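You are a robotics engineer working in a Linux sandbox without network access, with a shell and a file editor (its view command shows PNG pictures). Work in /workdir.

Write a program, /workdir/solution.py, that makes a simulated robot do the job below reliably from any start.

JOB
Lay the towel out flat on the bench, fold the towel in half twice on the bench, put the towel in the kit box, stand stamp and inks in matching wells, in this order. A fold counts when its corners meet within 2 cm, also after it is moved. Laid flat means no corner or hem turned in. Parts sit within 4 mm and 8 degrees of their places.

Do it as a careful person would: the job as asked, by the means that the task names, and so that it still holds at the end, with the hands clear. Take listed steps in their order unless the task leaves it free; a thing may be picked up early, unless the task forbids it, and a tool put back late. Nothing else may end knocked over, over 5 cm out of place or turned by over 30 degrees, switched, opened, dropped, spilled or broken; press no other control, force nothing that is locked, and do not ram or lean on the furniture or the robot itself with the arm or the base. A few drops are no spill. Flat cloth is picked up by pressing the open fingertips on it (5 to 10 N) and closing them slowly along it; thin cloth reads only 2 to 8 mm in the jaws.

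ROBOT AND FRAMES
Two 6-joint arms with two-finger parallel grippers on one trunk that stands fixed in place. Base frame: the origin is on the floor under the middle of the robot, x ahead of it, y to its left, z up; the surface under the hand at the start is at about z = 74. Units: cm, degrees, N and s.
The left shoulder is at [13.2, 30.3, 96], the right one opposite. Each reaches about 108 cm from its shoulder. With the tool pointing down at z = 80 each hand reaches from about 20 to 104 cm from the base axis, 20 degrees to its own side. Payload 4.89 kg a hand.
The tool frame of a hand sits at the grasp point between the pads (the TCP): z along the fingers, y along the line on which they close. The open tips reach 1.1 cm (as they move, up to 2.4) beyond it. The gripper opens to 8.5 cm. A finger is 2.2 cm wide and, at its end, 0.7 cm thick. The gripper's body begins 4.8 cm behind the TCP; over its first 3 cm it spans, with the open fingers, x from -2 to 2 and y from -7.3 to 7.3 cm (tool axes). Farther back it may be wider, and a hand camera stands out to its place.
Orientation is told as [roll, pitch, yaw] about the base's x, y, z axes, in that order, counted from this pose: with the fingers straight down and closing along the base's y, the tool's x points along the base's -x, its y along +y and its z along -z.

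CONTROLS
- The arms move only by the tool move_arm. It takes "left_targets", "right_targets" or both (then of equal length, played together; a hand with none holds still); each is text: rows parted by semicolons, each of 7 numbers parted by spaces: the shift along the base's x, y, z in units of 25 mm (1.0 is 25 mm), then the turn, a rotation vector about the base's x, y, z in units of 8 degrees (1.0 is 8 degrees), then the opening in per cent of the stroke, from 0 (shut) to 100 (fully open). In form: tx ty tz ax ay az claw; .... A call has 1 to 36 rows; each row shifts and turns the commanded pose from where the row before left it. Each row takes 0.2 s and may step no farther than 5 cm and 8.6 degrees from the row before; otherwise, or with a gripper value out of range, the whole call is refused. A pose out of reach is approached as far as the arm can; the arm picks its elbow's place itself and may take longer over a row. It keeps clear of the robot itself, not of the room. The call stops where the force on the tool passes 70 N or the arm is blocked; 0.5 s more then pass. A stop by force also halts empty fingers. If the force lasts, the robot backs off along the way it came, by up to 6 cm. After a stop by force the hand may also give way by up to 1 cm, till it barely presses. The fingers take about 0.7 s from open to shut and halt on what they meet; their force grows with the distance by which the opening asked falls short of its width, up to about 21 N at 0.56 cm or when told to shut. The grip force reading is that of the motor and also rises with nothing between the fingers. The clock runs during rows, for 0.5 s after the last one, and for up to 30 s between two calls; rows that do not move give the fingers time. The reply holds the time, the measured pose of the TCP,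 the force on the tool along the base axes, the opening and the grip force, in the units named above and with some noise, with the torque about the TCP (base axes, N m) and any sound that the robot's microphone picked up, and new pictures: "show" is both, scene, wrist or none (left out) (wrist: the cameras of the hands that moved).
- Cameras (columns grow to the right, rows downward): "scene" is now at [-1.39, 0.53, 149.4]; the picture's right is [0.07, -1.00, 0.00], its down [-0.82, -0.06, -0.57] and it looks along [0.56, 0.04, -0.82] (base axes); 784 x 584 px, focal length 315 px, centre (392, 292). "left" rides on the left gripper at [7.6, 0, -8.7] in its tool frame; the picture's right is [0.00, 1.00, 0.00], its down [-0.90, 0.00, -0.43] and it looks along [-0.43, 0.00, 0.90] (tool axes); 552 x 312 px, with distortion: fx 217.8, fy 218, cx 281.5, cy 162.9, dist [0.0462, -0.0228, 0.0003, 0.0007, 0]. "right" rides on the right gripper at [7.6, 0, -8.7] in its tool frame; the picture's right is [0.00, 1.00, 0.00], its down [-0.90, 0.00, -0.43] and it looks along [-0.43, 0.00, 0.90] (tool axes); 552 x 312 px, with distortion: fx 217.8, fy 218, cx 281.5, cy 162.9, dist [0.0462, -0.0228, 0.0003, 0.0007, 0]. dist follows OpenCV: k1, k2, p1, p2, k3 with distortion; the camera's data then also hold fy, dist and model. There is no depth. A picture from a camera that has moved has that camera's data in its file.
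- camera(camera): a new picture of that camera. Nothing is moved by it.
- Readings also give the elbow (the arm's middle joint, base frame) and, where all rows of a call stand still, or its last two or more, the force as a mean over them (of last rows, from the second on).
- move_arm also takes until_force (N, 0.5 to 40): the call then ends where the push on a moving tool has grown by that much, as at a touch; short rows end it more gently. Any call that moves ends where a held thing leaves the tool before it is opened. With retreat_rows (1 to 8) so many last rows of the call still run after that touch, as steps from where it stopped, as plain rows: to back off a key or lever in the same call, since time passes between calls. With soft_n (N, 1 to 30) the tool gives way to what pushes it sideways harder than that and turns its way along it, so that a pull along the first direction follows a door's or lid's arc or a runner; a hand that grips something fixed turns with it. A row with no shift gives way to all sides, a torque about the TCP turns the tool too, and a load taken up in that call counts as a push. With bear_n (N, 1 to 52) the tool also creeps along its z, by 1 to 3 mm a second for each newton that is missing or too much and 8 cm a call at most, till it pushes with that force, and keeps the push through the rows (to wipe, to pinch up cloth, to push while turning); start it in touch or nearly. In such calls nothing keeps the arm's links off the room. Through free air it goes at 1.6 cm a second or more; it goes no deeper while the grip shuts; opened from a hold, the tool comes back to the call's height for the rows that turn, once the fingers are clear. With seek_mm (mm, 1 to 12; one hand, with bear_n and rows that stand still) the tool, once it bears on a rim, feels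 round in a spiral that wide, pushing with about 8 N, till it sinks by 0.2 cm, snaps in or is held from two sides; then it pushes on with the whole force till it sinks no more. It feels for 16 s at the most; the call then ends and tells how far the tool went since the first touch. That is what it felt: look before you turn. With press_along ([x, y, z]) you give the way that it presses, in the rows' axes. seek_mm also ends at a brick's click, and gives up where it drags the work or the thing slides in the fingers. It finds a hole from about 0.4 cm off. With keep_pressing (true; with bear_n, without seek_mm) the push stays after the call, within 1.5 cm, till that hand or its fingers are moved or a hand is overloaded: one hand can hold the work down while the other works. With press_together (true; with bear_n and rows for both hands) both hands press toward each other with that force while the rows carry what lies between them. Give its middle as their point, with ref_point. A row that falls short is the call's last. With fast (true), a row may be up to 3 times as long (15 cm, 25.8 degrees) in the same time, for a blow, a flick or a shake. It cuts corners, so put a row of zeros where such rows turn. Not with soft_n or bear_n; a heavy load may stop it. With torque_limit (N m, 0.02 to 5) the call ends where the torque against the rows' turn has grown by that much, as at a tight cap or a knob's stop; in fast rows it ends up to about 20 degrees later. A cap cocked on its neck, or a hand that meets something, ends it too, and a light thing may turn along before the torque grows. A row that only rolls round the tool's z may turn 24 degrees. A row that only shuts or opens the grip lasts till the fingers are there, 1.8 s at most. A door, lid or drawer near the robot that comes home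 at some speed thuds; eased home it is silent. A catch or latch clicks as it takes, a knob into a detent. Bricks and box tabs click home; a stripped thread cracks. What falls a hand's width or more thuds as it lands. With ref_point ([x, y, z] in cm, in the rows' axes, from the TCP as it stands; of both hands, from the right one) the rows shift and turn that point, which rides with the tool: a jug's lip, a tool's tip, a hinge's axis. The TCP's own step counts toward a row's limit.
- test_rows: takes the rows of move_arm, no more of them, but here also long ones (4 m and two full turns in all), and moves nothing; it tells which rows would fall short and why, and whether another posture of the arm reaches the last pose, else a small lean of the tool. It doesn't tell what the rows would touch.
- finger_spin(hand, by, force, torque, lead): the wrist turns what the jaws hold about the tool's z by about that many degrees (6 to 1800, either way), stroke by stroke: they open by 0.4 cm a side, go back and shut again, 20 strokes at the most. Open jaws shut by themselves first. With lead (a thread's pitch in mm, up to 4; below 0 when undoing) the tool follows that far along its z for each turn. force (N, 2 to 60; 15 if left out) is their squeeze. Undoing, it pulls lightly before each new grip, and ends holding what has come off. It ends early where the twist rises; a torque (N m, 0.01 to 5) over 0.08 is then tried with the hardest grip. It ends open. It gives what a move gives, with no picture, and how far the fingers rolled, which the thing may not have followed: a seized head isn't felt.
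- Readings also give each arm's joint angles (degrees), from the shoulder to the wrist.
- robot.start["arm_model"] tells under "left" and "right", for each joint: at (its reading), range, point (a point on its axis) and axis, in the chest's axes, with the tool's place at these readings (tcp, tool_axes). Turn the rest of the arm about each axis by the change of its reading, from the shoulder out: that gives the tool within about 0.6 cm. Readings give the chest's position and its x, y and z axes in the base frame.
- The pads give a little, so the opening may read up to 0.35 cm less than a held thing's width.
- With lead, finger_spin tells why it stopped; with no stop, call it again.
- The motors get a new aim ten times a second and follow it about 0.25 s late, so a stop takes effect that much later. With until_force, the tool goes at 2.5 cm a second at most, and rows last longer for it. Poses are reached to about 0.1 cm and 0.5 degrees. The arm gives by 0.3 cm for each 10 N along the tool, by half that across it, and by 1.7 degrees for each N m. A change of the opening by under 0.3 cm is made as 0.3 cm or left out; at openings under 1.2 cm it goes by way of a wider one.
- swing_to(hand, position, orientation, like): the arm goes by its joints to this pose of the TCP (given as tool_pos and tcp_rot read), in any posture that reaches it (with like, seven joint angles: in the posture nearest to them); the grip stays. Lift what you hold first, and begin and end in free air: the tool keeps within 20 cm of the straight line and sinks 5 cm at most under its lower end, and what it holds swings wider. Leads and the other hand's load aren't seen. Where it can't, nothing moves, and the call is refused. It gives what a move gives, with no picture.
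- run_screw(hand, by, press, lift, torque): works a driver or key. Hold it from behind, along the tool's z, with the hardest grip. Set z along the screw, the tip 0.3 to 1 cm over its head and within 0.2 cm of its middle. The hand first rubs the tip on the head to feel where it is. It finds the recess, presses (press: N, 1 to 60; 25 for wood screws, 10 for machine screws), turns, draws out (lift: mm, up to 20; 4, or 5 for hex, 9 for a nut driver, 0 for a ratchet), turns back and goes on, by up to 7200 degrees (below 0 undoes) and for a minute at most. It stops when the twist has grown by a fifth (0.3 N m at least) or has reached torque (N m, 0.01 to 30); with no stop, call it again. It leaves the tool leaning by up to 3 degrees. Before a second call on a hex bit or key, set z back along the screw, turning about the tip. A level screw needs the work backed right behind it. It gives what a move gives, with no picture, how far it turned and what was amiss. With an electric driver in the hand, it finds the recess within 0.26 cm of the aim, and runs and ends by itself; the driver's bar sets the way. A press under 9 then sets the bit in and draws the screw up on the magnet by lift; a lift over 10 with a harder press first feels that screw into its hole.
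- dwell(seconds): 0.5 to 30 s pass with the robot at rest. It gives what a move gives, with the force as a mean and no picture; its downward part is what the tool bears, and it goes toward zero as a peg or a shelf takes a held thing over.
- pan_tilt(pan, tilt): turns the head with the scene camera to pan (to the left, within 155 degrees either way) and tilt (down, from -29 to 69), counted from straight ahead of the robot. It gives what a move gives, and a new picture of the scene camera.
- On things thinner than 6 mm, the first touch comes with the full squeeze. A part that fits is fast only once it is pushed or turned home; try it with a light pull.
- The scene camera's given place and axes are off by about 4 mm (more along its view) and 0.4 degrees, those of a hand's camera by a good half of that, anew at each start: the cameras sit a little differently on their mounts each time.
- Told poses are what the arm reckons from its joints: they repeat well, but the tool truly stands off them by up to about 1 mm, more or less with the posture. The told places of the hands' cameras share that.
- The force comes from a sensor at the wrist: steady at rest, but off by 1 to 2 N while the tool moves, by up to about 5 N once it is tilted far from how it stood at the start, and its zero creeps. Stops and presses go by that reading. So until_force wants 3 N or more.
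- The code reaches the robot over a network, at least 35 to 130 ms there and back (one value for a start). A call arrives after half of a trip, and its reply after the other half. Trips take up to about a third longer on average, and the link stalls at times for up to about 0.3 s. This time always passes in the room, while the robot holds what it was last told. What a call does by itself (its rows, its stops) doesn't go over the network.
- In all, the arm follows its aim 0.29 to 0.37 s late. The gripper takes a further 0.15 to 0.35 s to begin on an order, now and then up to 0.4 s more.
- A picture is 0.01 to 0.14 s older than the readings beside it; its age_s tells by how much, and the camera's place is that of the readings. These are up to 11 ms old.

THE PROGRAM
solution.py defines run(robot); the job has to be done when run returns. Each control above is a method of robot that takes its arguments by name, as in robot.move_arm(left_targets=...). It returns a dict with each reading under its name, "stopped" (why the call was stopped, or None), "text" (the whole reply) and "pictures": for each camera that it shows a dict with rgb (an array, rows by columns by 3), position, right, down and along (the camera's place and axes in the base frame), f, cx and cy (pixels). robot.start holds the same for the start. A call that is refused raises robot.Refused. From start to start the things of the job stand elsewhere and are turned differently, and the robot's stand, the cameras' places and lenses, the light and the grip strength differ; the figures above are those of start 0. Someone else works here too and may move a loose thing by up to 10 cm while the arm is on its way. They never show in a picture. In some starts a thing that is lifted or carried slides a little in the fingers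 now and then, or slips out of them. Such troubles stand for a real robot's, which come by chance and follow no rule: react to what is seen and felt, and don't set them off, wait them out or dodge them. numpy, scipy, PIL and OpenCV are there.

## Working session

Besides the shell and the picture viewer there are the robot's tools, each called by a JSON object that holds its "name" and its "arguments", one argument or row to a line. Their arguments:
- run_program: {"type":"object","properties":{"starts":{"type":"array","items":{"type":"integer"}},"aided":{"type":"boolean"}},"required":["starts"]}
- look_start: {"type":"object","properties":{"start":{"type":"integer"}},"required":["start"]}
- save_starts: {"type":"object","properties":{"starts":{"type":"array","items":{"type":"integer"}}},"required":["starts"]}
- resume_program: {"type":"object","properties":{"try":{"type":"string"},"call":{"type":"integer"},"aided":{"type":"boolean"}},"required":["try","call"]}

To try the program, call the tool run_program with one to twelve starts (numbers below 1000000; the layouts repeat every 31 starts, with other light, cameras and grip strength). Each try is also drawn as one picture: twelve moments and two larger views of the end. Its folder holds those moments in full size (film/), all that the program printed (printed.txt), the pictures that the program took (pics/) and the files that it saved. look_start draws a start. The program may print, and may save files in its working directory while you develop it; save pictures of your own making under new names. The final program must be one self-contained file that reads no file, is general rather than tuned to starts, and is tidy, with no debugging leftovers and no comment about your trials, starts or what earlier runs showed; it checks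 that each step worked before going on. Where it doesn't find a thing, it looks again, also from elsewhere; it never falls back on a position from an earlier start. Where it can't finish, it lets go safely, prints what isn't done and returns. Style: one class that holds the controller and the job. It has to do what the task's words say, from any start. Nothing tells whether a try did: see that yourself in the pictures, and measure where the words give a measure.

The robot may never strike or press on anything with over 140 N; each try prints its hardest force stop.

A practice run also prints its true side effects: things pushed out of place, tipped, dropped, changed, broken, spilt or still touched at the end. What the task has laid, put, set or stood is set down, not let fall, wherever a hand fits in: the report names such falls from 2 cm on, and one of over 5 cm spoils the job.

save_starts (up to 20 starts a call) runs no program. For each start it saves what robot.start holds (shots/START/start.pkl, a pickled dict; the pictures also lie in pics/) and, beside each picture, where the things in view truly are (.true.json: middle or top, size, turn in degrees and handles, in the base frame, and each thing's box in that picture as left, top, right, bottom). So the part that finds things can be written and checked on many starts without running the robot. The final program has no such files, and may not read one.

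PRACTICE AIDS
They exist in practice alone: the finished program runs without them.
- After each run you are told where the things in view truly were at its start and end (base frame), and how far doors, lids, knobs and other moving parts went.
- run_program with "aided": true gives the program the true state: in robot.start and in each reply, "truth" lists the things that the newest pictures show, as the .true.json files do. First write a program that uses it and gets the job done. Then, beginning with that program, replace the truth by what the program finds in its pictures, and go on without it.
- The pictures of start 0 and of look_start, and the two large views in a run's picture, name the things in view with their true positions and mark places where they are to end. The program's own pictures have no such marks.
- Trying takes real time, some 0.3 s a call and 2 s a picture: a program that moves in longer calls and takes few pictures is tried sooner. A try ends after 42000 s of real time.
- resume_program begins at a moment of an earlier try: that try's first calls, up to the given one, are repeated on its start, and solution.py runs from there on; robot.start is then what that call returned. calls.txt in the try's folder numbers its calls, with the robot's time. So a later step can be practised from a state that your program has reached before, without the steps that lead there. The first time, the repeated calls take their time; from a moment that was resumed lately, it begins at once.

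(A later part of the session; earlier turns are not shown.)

View /workdir/tmp/m163b.png

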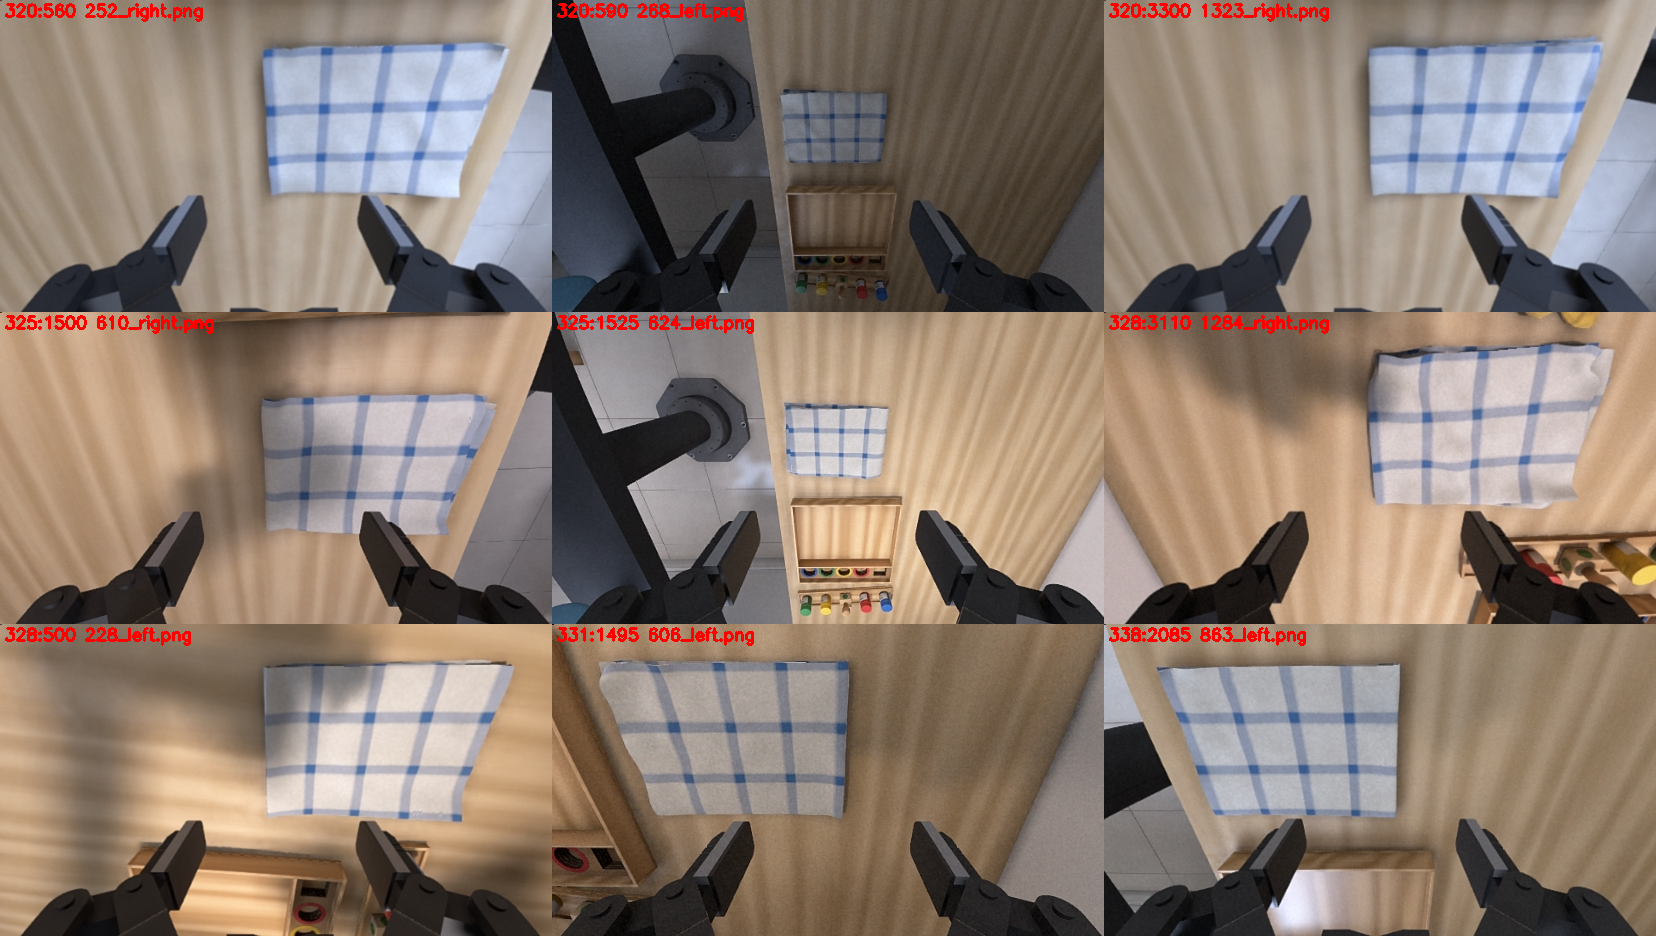

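```bash
cd /workdir && python3 - <<'EOF' && cat > dev/r164.py <<'EOF2' && dev/build.sh dev/r164.py && python3 dev/lint.py && OMP_NUM_THREADS=1 timeout 60 python3 tmp/fake.py 10 | tail -3
import sys; sys.path.insert(0,'dev')
from ed import sub, method
F='60_fold.py'
sub('00_head.py','''HEM_INSETS =''','''DEEPER_BITES = (0.0, 0.35, 0.65, 0.9)       # added to the bite on the last crease, try after try
HEM_INSETS =''')
sub('00_head.py','TOWEL_TIME = 2900.0             #','TOWEL_TIME = 10000.0            #')
method(F,'fold_across','''
    def fold_across(self, crease):
        """Fold the strip in half.  Gives the crease to carry it by."""
        plan = self.take_strip(crease)
        self.fly(plan)
        return self.scan_pad(plan.berth.heading, plan.sense, PAD_TOLERANCE)

    def scan_pad(self, heading, hem, tolerance):
        """The last crease of the twice folded towel, found anew."""
        shape = self.checked(self.find_towel(36), PAD_LONG, tolerance)
        # The loose corners splay out as they hang, so their side gets more room in the box.
        crease = self.changed(self.crease_of(shape, heading, 4), hem=hem, sidestep=-0.4 * hem)
        return self.out_to_hem(crease, shape)
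''')
sub(F,'''            self.move({hand: [self.shifted(self.pose(hand), z=BENCH_Z + 1)] for hand in HANDS}, step=1.0)
            self.release_ridge(3.0)
''','''            self.undo_pinch()
''')
sub(F,'''        plan = self.plan_lift(crease)
        self.pick_up(plan, self.pinch_crease)
        self.fly(plan)
''','''        self.fly(self.take_pad(crease))
''')
sub(F,'''    def berths_for(self''','''    def take_pad(self, crease):
        """Pinch the last crease until all layers stay in the jaws.  Gives the plan to follow."""
        for more in DEEPER_BITES:
            plan = self.plan_lift(self.changed(crease, drop=crease.drop - more,
                                               middle=crease.middle - more * self.toward(crease.heading)))
            if self.pick_up(plan, self.pinch_crease):
                return plan
            self.undo_pinch()
            crease = self.scan_pad(crease.heading, crease.hem, ROUGH_TOLERANCE)
        raise RuntimeError("the folded towel would not stay in the jaws")

    def berths_for(self''')
sub(F,'return self.berths_in_bay()','return self.berths_in_bay(crease.depth - crease.drop)')
sub(F,'def berths_in_bay(self):','def berths_in_bay(self, bite):')
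sub(F,'(BAY_REACH - CREASE_BITES[4])','(BAY_REACH - bite)')
sub(F,'self.toward(crease.heading), CREASE_BITES[4] + 1.0','self.toward(crease.heading), crease.depth - crease.drop + 1.0')
sub(F,'''    def release_ridge(self''','''    def undo_pinch(self):
        self.move({hand: [self.shifted(self.pose(hand), z=BENCH_Z + 1)] for hand in HANDS}, step=1.0)
        self.release_ridge(3.0)

    def release_ridge(self''')
sub('50_towel_hold.py','"the towel would not lie flat"','"the time for the towel is used up"')
EOF


def run(robot):
    j = KitJob(robot)
    j.survey()
    pick, misfit = j.pick_up, j.misfit
    def pick_up(plan, grasp):
        ok = pick(plan, grasp)
        print("pick", round(plan.crease.depth - plan.crease.drop, 2), ok, [j.width(h) for h in HANDS], np.round(plan.crease.middle, 1), [plan.holds[0][h].lean for h in HANDS])
        return ok
    def mf(*a):
        m = misfit(*a); print("misfit", np.round(m, 2)); return m
    j.pick_up, j.misfit = pick_up, mf
    if j.attempt(lambda: j.box_towel(j.scan_pad(0.0, -1, ROUGH_TOLERANCE))):
        j.report("boxed")
EOF2
```

```text
2359 lines; 77 long
10 [75,21] 158 25 2.1 | brink[69,20,0] c3.3 s10 13s [0,0][30,30] | brink[77,7,0] c2.2 s11 7s [-7,7][30,20] | wall[80,-21,0] c0.7 s11 2s [0,0][0,10]
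```

{"name": "resume_program", "arguments": {
  "try": "163_start320",
  "call": 206
}}

```text
start 320: the program ran to its end; ended at 689 s after 70 calls; force stops 0; side effects: none; picture: runs/164_start320/film.png
truly, at the start (base frame, cm): towel middle [85.7, 27.0, 76.7], its own corners [[83.1, 39.9, 74.1], [91.9, 27.6, 74.1], [73.6, 20.6, 74.1], [87.4, 39.4, 76.0]], 18% lying open; bench top [92.3, -29.5, 74.0], turned -90.0 degrees; kit box top [68.8, -21.2, 74.5], turned -90.0 degrees; dot stamp middle [69.6, -46.9, 77.6], turned 172.0 degrees; red ink pot middle [76.1, -47.9, 76.9], turned -98.0 degrees; yellow ink pot middle [63.0, -46.0, 76.9], turned -98.0 degrees; green ink pot middle [56.5, -45.0, 76.9], turned -98.0 degrees; blue ink pot middle [82.6, -48.8, 76.9], turned -98.0 degrees; ink tray middle [69.6, -46.9, 74.5], turned -98.0 degrees; kit box middle [68.8, -24.5, 75.8], turned -90.0 degrees
truly, at the end (base frame, cm): towel middle [65.8, 5.6, 74.3], its own corners [[54.9, -2.1, 74.1], [55.4, -2.6, 75.4], [53.7, -2.2, 74.2], [53.8, -1.3, 74.1]], 26% lying open; bench top [92.3, -29.5, 74.0], turned -90.0 degrees; kit box top [68.8, -21.2, 74.5], turned -90.0 degrees; dot stamp middle [69.6, -46.9, 77.6], turned 172.0 degrees; red ink pot middle [76.1, -47.9, 76.9], turned -98.0 degrees; yellow ink pot middle [63.0, -46.0, 76.9], turned -98.0 degrees; green ink pot middle [56.5, -45.0, 76.9], turned -98.0 degrees; blue ink pot middle [82.6, -48.8, 76.9], turned -98.0 degrees; kit box middle [68.8, -24.5, 75.8], turned -90.0 degrees; ink tray middle [69.6, -46.9, 74.5], turned -98.0 degrees
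misfit [1.08 1.27 0.93]
pick 1.9 False [0.36, 0.0] [77.1  5.2] [0, 0]
misfit [1.04 0.93 0.73]
pick 2.25 False [0.36, 0.0] [76.4  5.4] [0, 0]
misfit [1.09 0.91 0.87]
pick 2.55 False [0.36, 0.27] [75.9  5.6] [0, 0]
misfit [1.08 0.97 0.83]
pick 2.8 False [0.71, 0.32] [75.7  5.4] [0, 0]
misfit [1.06 0.89 0.81]
689 s: Given up: the folded towel would not stay in the jaws.
```

```bash
cd /workdir && dev/build.sh
```

```text
(no output)
```

```bash
cd /workdir && python3 - <<'EOF' && sed -i 's/j.box_towel(j.scan_pad(0.0, -1, ROUGH_TOLERANCE))/j.box_towel(j.scan_pad(0.0, -1, PAD_TOLERANCE))/' dev/r164.py && dev/build.sh dev/r164.py && python3 dev/lint.py
import sys; sys.path.insert(0,'dev')
from ed import sub, method
F='60_fold.py'
sub('00_head.py','''DEEPER_BITES = (0.0, 0.35, 0.65, 0.9)       # added to the bite on the last crease, try after try
''','')
sub('00_head.py','''# How far the outline of the folded''','''# How much further in from the last crease, and from the hems, the towel is pinched, try after try.
DEEPER_PINCHES = ((0.0, 0.0), (0.35, 0.5), (0.55, 0.8), (0.55, 0.3), (0.7, 0.6), (0.9, 0.4))

# How far the outline of the folded''')
method(F,'take_pad','''
    def take_pad(self, crease):
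        """Pinch the last crease until all layers stay in the jaws.  Gives the plan to follow."""
        for bite, inset in DEEPER_PINCHES:
            deeper = self.changed(crease, middle=crease.middle - bite * self.toward(crease.heading),
                                  drop=crease.drop - bite, inset=crease.inset + inset)
            plan = self.plan_lift(self.lengthened(deeper, -inset))
            if self.pick_up(plan, self.pinch_crease):
                return plan
            self.undo_pinch()
            crease = self.scan_pad(crease.heading, crease.hem, ROUGH_TOLERANCE)
        raise RuntimeError("the folded towel would not stay in the jaws")
''')
method(F,'out_to_hem','''
    def out_to_hem(self, crease, shape):
        """The crease, made longer so that it ends on the hem."""
        out = crease.hem * self.toward(crease.heading + 90)
        more = self.rim(shape, crease.middle + crease.span / 2 * out, out) - crease.inset
        return self.lengthened(crease, more)

    def lengthened(self, crease, more):
        """The crease, made longer at its end by the hems."""
        aside = crease.hem * more / 2
        return self.changed(crease, middle=crease.middle + aside * self.toward(crease.heading + 90),
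                            span=crease.span + more, sidestep=crease.sidestep + aside)
''')
EOF
```

```text
2367 lines; 76 long
```

{"name": "resume_program", "arguments": {
  "try": "163_start320",
  "call": 206
}}

```text
start 320: the program ran to its end; ended at 759 s after 99 calls; force stops 0; side effects: none; picture: runs/165_start320/film.png
truly, at the start (base frame, cm): towel middle [85.7, 27.0, 76.7], its own corners [[83.1, 39.9, 74.1], [91.9, 27.6, 74.1], [73.6, 20.6, 74.1], [87.4, 39.4, 76.0]], 18% lying open; bench top [92.3, -29.5, 74.0], turned -90.0 degrees; kit box top [68.8, -21.2, 74.5], turned -90.0 degrees; dot stamp middle [69.6, -46.9, 77.6], turned 172.0 degrees; red ink pot middle [76.1, -47.9, 76.9], turned -98.0 degrees; yellow ink pot middle [63.0, -46.0, 76.9], turned -98.0 degrees; green ink pot middle [56.5, -45.0, 76.9], turned -98.0 degrees; blue ink pot middle [82.6, -48.8, 76.9], turned -98.0 degrees; ink tray middle [69.6, -46.9, 74.5], turned -98.0 degrees; kit box middle [68.8, -24.5, 75.8], turned -90.0 degrees
truly, at the end (base frame, cm): towel middle [65.9, 5.9, 74.3], its own corners [[54.7, -1.7, 74.1], [55.8, -2.5, 75.4], [53.5, -1.8, 74.2], [53.6, -0.9, 74.1]], 26% lying open; bench top [92.3, -29.5, 74.0], turned -90.0 degrees; kit box top [68.8, -21.2, 74.5], turned -90.0 degrees; dot stamp middle [69.6, -46.9, 77.6], turned 172.0 degrees; red ink pot middle [76.1, -47.9, 76.9], turned -98.0 degrees; yellow ink pot middle [63.0, -46.0, 76.9], turned -98.0 degrees; green ink pot middle [56.5, -45.0, 76.9], turned -98.0 degrees; blue ink pot middle [82.6, -48.8, 76.9], turned -98.0 degrees; kit box middle [68.8, -24.5, 75.8], turned -90.0 degrees; ink tray middle [69.6, -46.9, 74.5], turned -98.0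 degrees
misfit [1.13 1.22 0.86]
pick 1.9 False [0.56, 0.0] [77.   5.2] [0, 0]
misfit [1.03 1.04 0.81]
pick 2.25 False [0.44, 0.0] [76.6  5.6] [0, 0]
misfit [1.24 0.88 0.87]
pick 2.45 False [0.36, 0.2] [76.   5.8] [0, 0]
misfit [1.13 0.69 0.87]
pick 2.45 False [0.41, 0.24] [75.8  5.7] [0, 0]
misfit [1.18 0.63 0.92]
pick 2.6 False [0.65, 0.32] [75.6  6. ] [0, 0]
misfit [1.33 0.74 1.1 ]
pick 2.8 False [0.48, 0.24] [75.4  6. ] [0, 0]
misfit [1.45 0.69 1.17]
759 s: Given up: the folded towel would not stay in the jaws.
```

```bash
cd /workdir && dev/build.sh
```

```text
(no output)
```

```bash
cd /workdir && python3 - <<'EOF'
import glob,os,json,cv2,numpy as np
out=[]
for d in ('runs/165_start320',):
    fs=sorted(glob.glob(d+'/pics/*_right.png'),key=lambda f:int(os.path.basename(f).split('_')[0]))[-6:]
    for f in fs:
        J=json.load(open(f[:-4]+'.json')); im=cv2.imread(f)
        x,y=np.mgrid[84:64:-0.05,18:-8:-0.05]; P=np.dstack([x,y,0*x+74.25])-J['position']
        L=P@np.array([J['right'],J['down'],J['along']]).T; u,v=L[...,0]/L[...,2],L[...,1]/L[...,2]
        r=u*u+v*v; g=1+J['dist'][0]*r+J['dist'][1]*r*r
        o=cv2.remap(im,np.float32(J['cx']-.5+J['f']*u*g),np.float32(J['cy']-.5+J['fy']*v*g),cv2.INTER_CUBIC)
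        for X in range(66,84,2):
            for Y in range(-6,18,2): cv2.circle(o,(int((18-Y)*20),int((84-X)*20)),2 if (X,Y)==(78,-4) else 1,(0,0,255),-1)
        cv2.putText(o,os.path.basename(f)+str(J['position']),(4,14),0,0.45,(0,0,200),1); out.append(o)
cv2.imwrite('tmp/m165.png',np.vstack([np.hstack(out[:3]),np.hstack(out[3:])]))
EOF
```

```text
(no output)
```

View /workdir/tmp/m165.png

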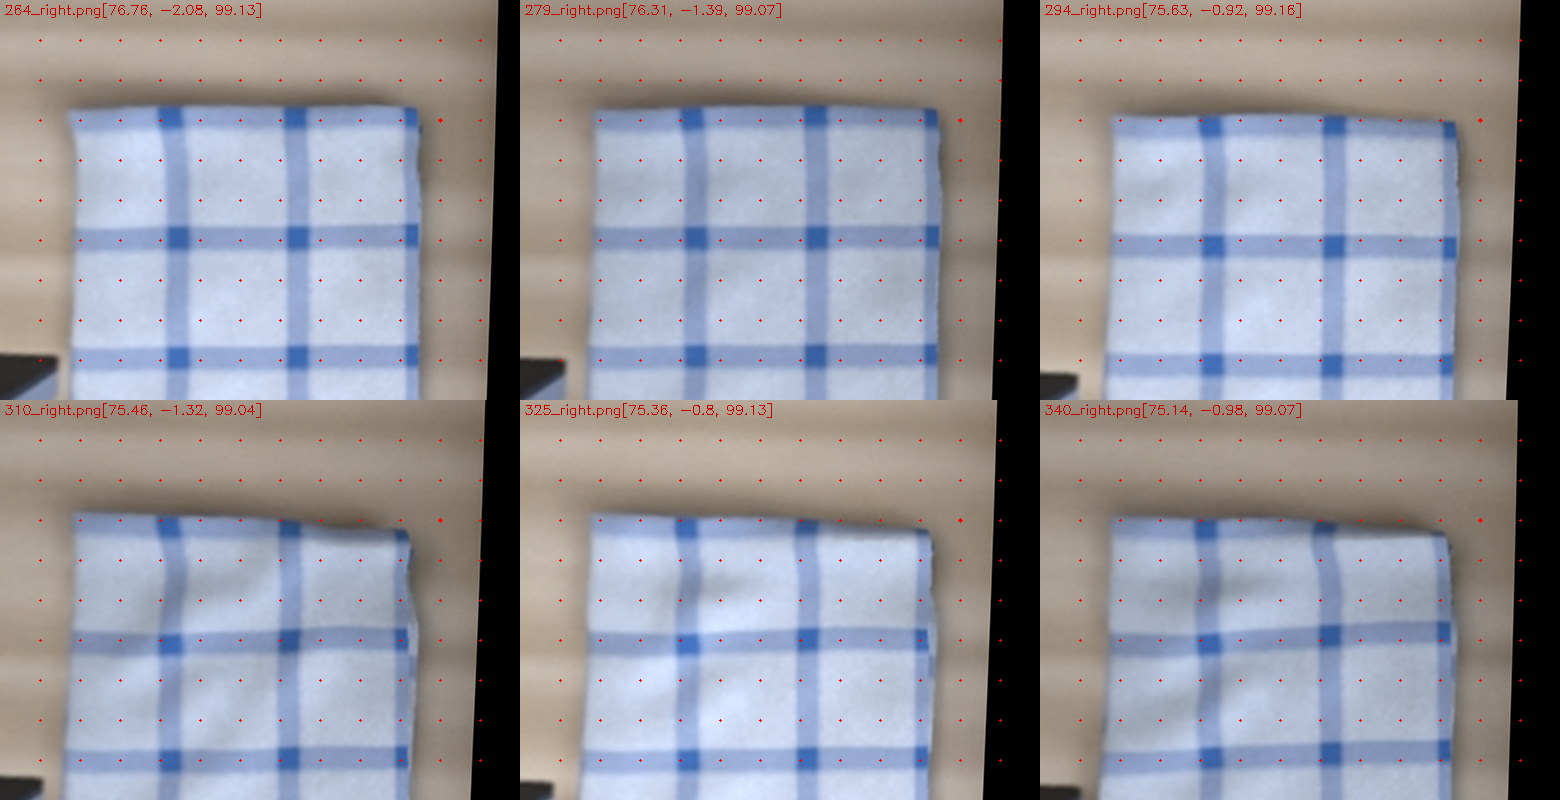

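```bash
cd /workdir && python3 - <<'EOF' && dev/build.sh && cp solution.py tmp/final.py && dev/build.sh dev/r164.py && python3 dev/lint.py
import sys; sys.path.insert(0,'dev')
from ed import sub, method
F='60_fold.py'
sub('00_head.py','''# How much further in from the last crease, and from the hems, the towel is pinched, try after try.
DEEPER_PINCHES = ((0.0, 0.0), (0.35, 0.5), (0.55, 0.8), (0.55, 0.3), (0.7, 0.6), (0.9, 0.4))

''','')
sub('00_head.py','''HEM_INSETS =''','''DEEPER_BITES = (0.0, 0.8)                   # added to the bite on the last crease, try after try
HEM_INSETS =''')
method(F,'take_pad','''
    def take_pad(self, crease):
        """Pinch the last crease so that all layers stay in the jaws.  Gives the plan to follow."""
        for more in DEEPER_BITES:
            plan = self.plan_lift(self.changed(crease, drop=crease.drop - more,
                                               middle=crease.middle - more * self.toward(crease.heading)))
            if self.pick_up(plan, self.pinch_crease):
                return plan
            self.undo_pinch()
            crease = self.scan_pad(crease.heading, crease.hem, PAD_TOLERANCE)
        raise RuntimeError("the folded towel would not stay in the jaws")
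''')
method(F,'lengthened','')
method(F,'out_to_hem','''
    def out_to_hem(self, crease, shape):
        """The crease, made longer so that it ends on the hem."""
        out = crease.hem * self.toward(crease.heading + 90)
        more = self.rim(shape, crease.middle + crease.span / 2 * out, out) - crease.inset
        return self.changed(crease, middle=crease.middle + more / 2 * out, span=crease.span + more,
                            sidestep=crease.sidestep + crease.hem * more / 2)
''')
EOF
```

```text
2359 lines; 77 long
```

{"name": "resume_program", "arguments": {
  "try": "163_start320",
  "call": 206
}}

```text
start 320: the program ran to its end; ended at 623 s after 42 calls; force stops 0; side effects: none; picture: runs/166_start320/film.png
truly, at the start (base frame, cm): towel middle [85.7, 27.0, 76.7], its own corners [[83.1, 39.9, 74.1], [91.9, 27.6, 74.1], [73.6, 20.6, 74.1], [87.4, 39.4, 76.0]], 18% lying open; bench top [92.3, -29.5, 74.0], turned -90.0 degrees; kit box top [68.8, -21.2, 74.5], turned -90.0 degrees; dot stamp middle [69.6, -46.9, 77.6], turned 172.0 degrees; red ink pot middle [76.1, -47.9, 76.9], turned -98.0 degrees; yellow ink pot middle [63.0, -46.0, 76.9], turned -98.0 degrees; green ink pot middle [56.5, -45.0, 76.9], turned -98.0 degrees; blue ink pot middle [82.6, -48.8, 76.9], turned -98.0 degrees; ink tray middle [69.6, -46.9, 74.5], turned -98.0 degrees; kit box middle [68.8, -24.5, 75.8], turned -90.0 degrees
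truly, at the end (base frame, cm): towel middle [66.4, 5.6, 74.3], its own corners [[55.5, -2.1, 74.1], [55.7, -2.5, 75.4], [54.2, -2.2, 74.2], [54.4, -1.3, 74.1]], 26% lying open; bench top [92.3, -29.5, 74.0], turned -90.0 degrees; kit box top [68.8, -21.2, 74.5], turned -90.0 degrees; dot stamp middle [69.6, -46.9, 77.6], turned 172.0 degrees; red ink pot middle [76.1, -47.9, 76.9], turned -98.0 degrees; yellow ink pot middle [63.0, -46.0, 76.9], turned -98.0 degrees; green ink pot middle [56.5, -45.0, 76.9], turned -98.0 degrees; blue ink pot middle [82.6, -48.8, 76.9], turned -98.0 degrees; kit box middle [68.8, -24.5, 75.8], turned -90.0 degrees; ink tray middle [69.6, -46.9, 74.5], turned -98.0 degrees
misfit [1.17 1.25 0.96]
pick 1.9 False [0.36, 0.0] [77.1  5.1] [0, 0]
misfit [1.13 0.94 0.9 ]
pick 2.7 False [0.36, 0.32] [76.2  5.5] [0, 0]
misfit [1.25 0.92 0.94]
623 s: Given up: the folded towel would not stay in the jaws.
```

```bash
cd /workdir && dev/build.sh && diff tmp/sol163.py solution.py | grep -c '^[<>]' && python3 - <<'EOF'
import numpy as np, itertools
C={310:[[33.7,32.8,75.1],[34.2,33.4,74.6],[33.7,33.2,74.6],[33.4,32.7,74.9]],
313:[[49.0,-3.4,74.9],[49.0,-3.4,74.6],[49.4,-3.0,74.6],[49.8,-3.6,76.9]],
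315:[[67.3,-16.5,74.8],[67.9,-16.8,74.6],[68.6,-16.3,74.7],[67.7,-17.0,75.9]],
318:[[33.7,-25.0,75.7],[34.5,-25.5,74.8],[34.0,-25.0,74.8],[33.7,-24.9,74.8]],
323:[[29.0,11.2,75.1],[29.1,10.7,74.6],[28.8,10.9,74.7],[28.5,11.4,74.7]],
331:[[35.5,11.8,74.6],[35.4,12.7,75.8],[35.0,12.4,75.6],[35.1,12.1,74.6]],
336:[[58.7,-3.9,74.6],[58.5,-4.1,76.2],[58.6,-3.9,75.8],[57.9,-5.1,75.5]],
338:[[43.3,-8.4,75.5],[43.6,-8.4,74.7],[44.2,-7.8,74.8],[44.9,-8.0,76.1]]}
P={310:((44.0,24.0,0),[(55.1,9.7),(49.2,9.7),(43.9,9.7),(38.5,9.8),(33.0,9.8)]),
313:((59.4,-11.2,0),[(70.5,-25.3),(64.7,-25.3),(59.3,-25.4),(53.9,-25.4),(48.5,-25.4)]),
315:((76.4,-26.3,1),[(87.6,-40.4),(82.0,-40.5),(76.4,-40.5),(71.0,-40.7),(65.6,-40.8)]),
318:((44.1,-16.1,0),[(55.0,-30.4),(49.3,-30.3),(43.8,-30.3),(38.5,-30.2),(33.0,-30.2)]),
323:((39.5,18.8,-1),[(50.3,4.5),(44.5,4.6),(39.1,4.7),(33.7,4.7),(28.3,4.8)]),
331:((46.0,19.0,-3),[(56.1,4.2),(50.4,4.6),(45.0,4.7),(39.6,5.2),(34.2,5.5)]),
336:((48.8,-11.2,0),[(59.7,-25.4),(54.0,-25.4),(48.7,-25.5),(43.2,-25.4),(37.8,-25.5)]),
338:((54.8,-16.3,0),[(65.9,-30.5),(60.0,-30.5),(54.6,-30.6),(49.3,-30.4),(43.8,-30.5)])}
for s,c in C.items():
    c=np.array(c); d=[a-b for a,b in itertools.combinations(c,2)]
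    (x,y,a),p=P[s]; w=(np.array([11,5.2,-.2,-5.5,-10.9])-14.17j)*np.exp(1j*np.radians(a))+x+1j*y
    print(s,'level %.2f 3D %.2f parts %.2f'%(max(np.hypot(*v[:2]) for v in d),max(map(np.linalg.norm,d)),abs(w-np.array(p)@[1,1j]).max()))
EOF
```

```text
45
310 level 1.06 3D 1.10 parts 0.16
313 level 0.82 3D 2.44 parts 0.12
315 level 1.32 3D 1.66 parts 0.21
318 level 1.00 3D 1.30 parts 0.21
323 level 0.92 3D 0.93 parts 0.08
331 level 0.91 3D 1.50 parts 0.19
336 level 1.44 3D 1.70 parts 0.16
338 level 1.65 3D 1.95 parts 0.13
```

View /workdir/runs/163_start313/film.png

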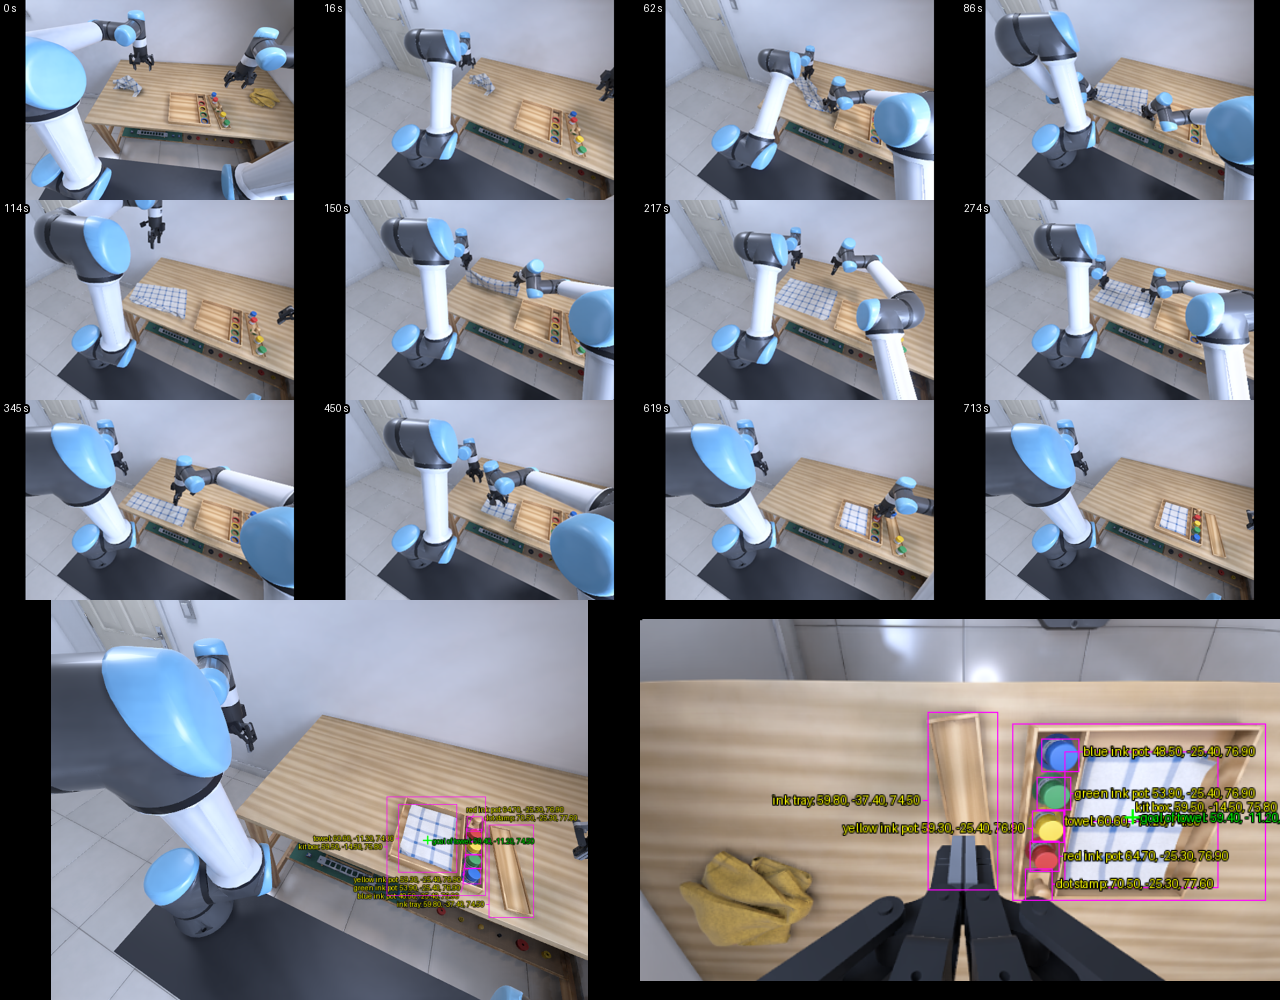

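```bash
cd /workdir && cp -r src src_bak_166 && python3 - <<'EOF' && dev/build.sh dev/r164.py && grep -n FOURFOLD solution.py
import sys; sys.path.insert(0,'dev')
from ed import sub
sub('00_head.py','''FOURFOLD = (0.34, 0.85)         # jaws between these widths hold a ridge of two layers
''','')
sub('00_head.py','''DEEPER_BITES =''','''FOURFOLD = {2: (0.34, 0.85), 4: (0.30, 0.85)}       # jaws between these widths hold all the hems
DEEPER_BITES =''')
sub('60_fold.py','''            stands[hand], bounds[hand] = self.stand_on_hem(hand, stands[hand], crease), FOURFOLD
''','''            stands[hand] = self.stand_on_hem(hand, stands[hand], crease)
            bounds[hand] = FOURFOLD[crease.layers]
''')
EOF
```

```text
58:FOURFOLD = {2: (0.34, 0.85), 4: (0.30, 0.85)}       # jaws between these widths hold all the hems
2086:            bounds[hand] = FOURFOLD[crease.layers]
```

{"name": "resume_program", "arguments": {
  "try": "163_start320",
  "call": 206
}}

```text
start 320: the program ran to its end; ended at 644 s after 46 calls; force stops 0; side effects: none; picture: runs/167_start320/film.png
truly, at the start (base frame, cm): towel middle [85.7, 27.0, 76.7], its own corners [[83.1, 39.9, 74.1], [91.9, 27.6, 74.1], [73.6, 20.6, 74.1], [87.4, 39.4, 76.0]], 18% lying open; bench top [92.3, -29.5, 74.0], turned -90.0 degrees; kit box top [68.8, -21.2, 74.5], turned -90.0 degrees; dot stamp middle [69.6, -46.9, 77.6], turned 172.0 degrees; red ink pot middle [76.1, -47.9, 76.9], turned -98.0 degrees; yellow ink pot middle [63.0, -46.0, 76.9], turned -98.0 degrees; green ink pot middle [56.5, -45.0, 76.9], turned -98.0 degrees; blue ink pot middle [82.6, -48.8, 76.9], turned -98.0 degrees; ink tray middle [69.6, -46.9, 74.5], turned -98.0 degrees; kit box middle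 [68.8, -24.5, 75.8], turned -90.0 degrees
truly, at the end (base frame, cm): towel middle [69.6, -20.2, 74.8], its own corners [[58.3, -28.1, 74.6], [59.3, -28.8, 76.0], [57.9, -28.8, 75.1], [58.1, -27.9, 74.6]], 26% lying open; bench top [92.3, -29.5, 74.0], turned -90.0 degrees; kit box top [69.0, -21.2, 74.5], turned -90.0 degrees; dot stamp middle [69.6, -46.9, 77.6], turned 172.0 degrees; red ink pot middle [76.1, -47.9, 76.9], turned -98.0 degrees; yellow ink pot middle [63.0, -46.0, 76.9], turned -98.0 degrees; green ink pot middle [56.5, -45.0, 76.9], turned -98.0 degrees; blue ink pot middle [82.6, -48.8, 76.9], turned -98.0 degrees; kit box middle [69.0, -24.5, 75.8], turned -90.0 degrees; ink tray middle [69.6, -46.9, 74.5], turned -98.0 degrees
misfit [1.16 1.32 0.9 ]
pick 1.9 False [0.53, 0.0] [77.1  5.2] [0, 0]
misfit [1.07 0.91 0.8 ]
pick 2.7 True [0.36, 0.32] [76.1  5.4] [0, 0]
misfit [1.53 1.28 0.94]
644 s: boxed.
```

```bash
cd /workdir && dev/build.sh && python3 dev/lint.py && tail -5 solution.py && grep -c "^class \|^def " solution.py && grep -nE "open\(|truth|pickle" solution.py | grep -v lies_open
```

```text
2360 lines; 77 long
        raise RuntimeError(f"the {name} is not in its well")


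def run(robot):
    KitJob(robot).work()
2
```

```bash
cd /workdir && cat src/*.py | cmp - solution.py && python3 -m py_compile solution.py && grep -n "^TOWEL_TIME\|^DEEPER_BITES\|^FOURFOLD" solution.py && tail -2 solution.py
```

```text
39:TOWEL_TIME = 10000.0            # no new attempt at flattening the towel begins after this
58:FOURFOLD = {2: (0.34, 0.85), 4: (0.30, 0.85)}       # jaws between these widths hold all the hems
59:DEEPER_BITES = (0.0, 0.8)                   # added to the bite on the last crease, try after try
def run(robot):
    KitJob(robot).work()
```

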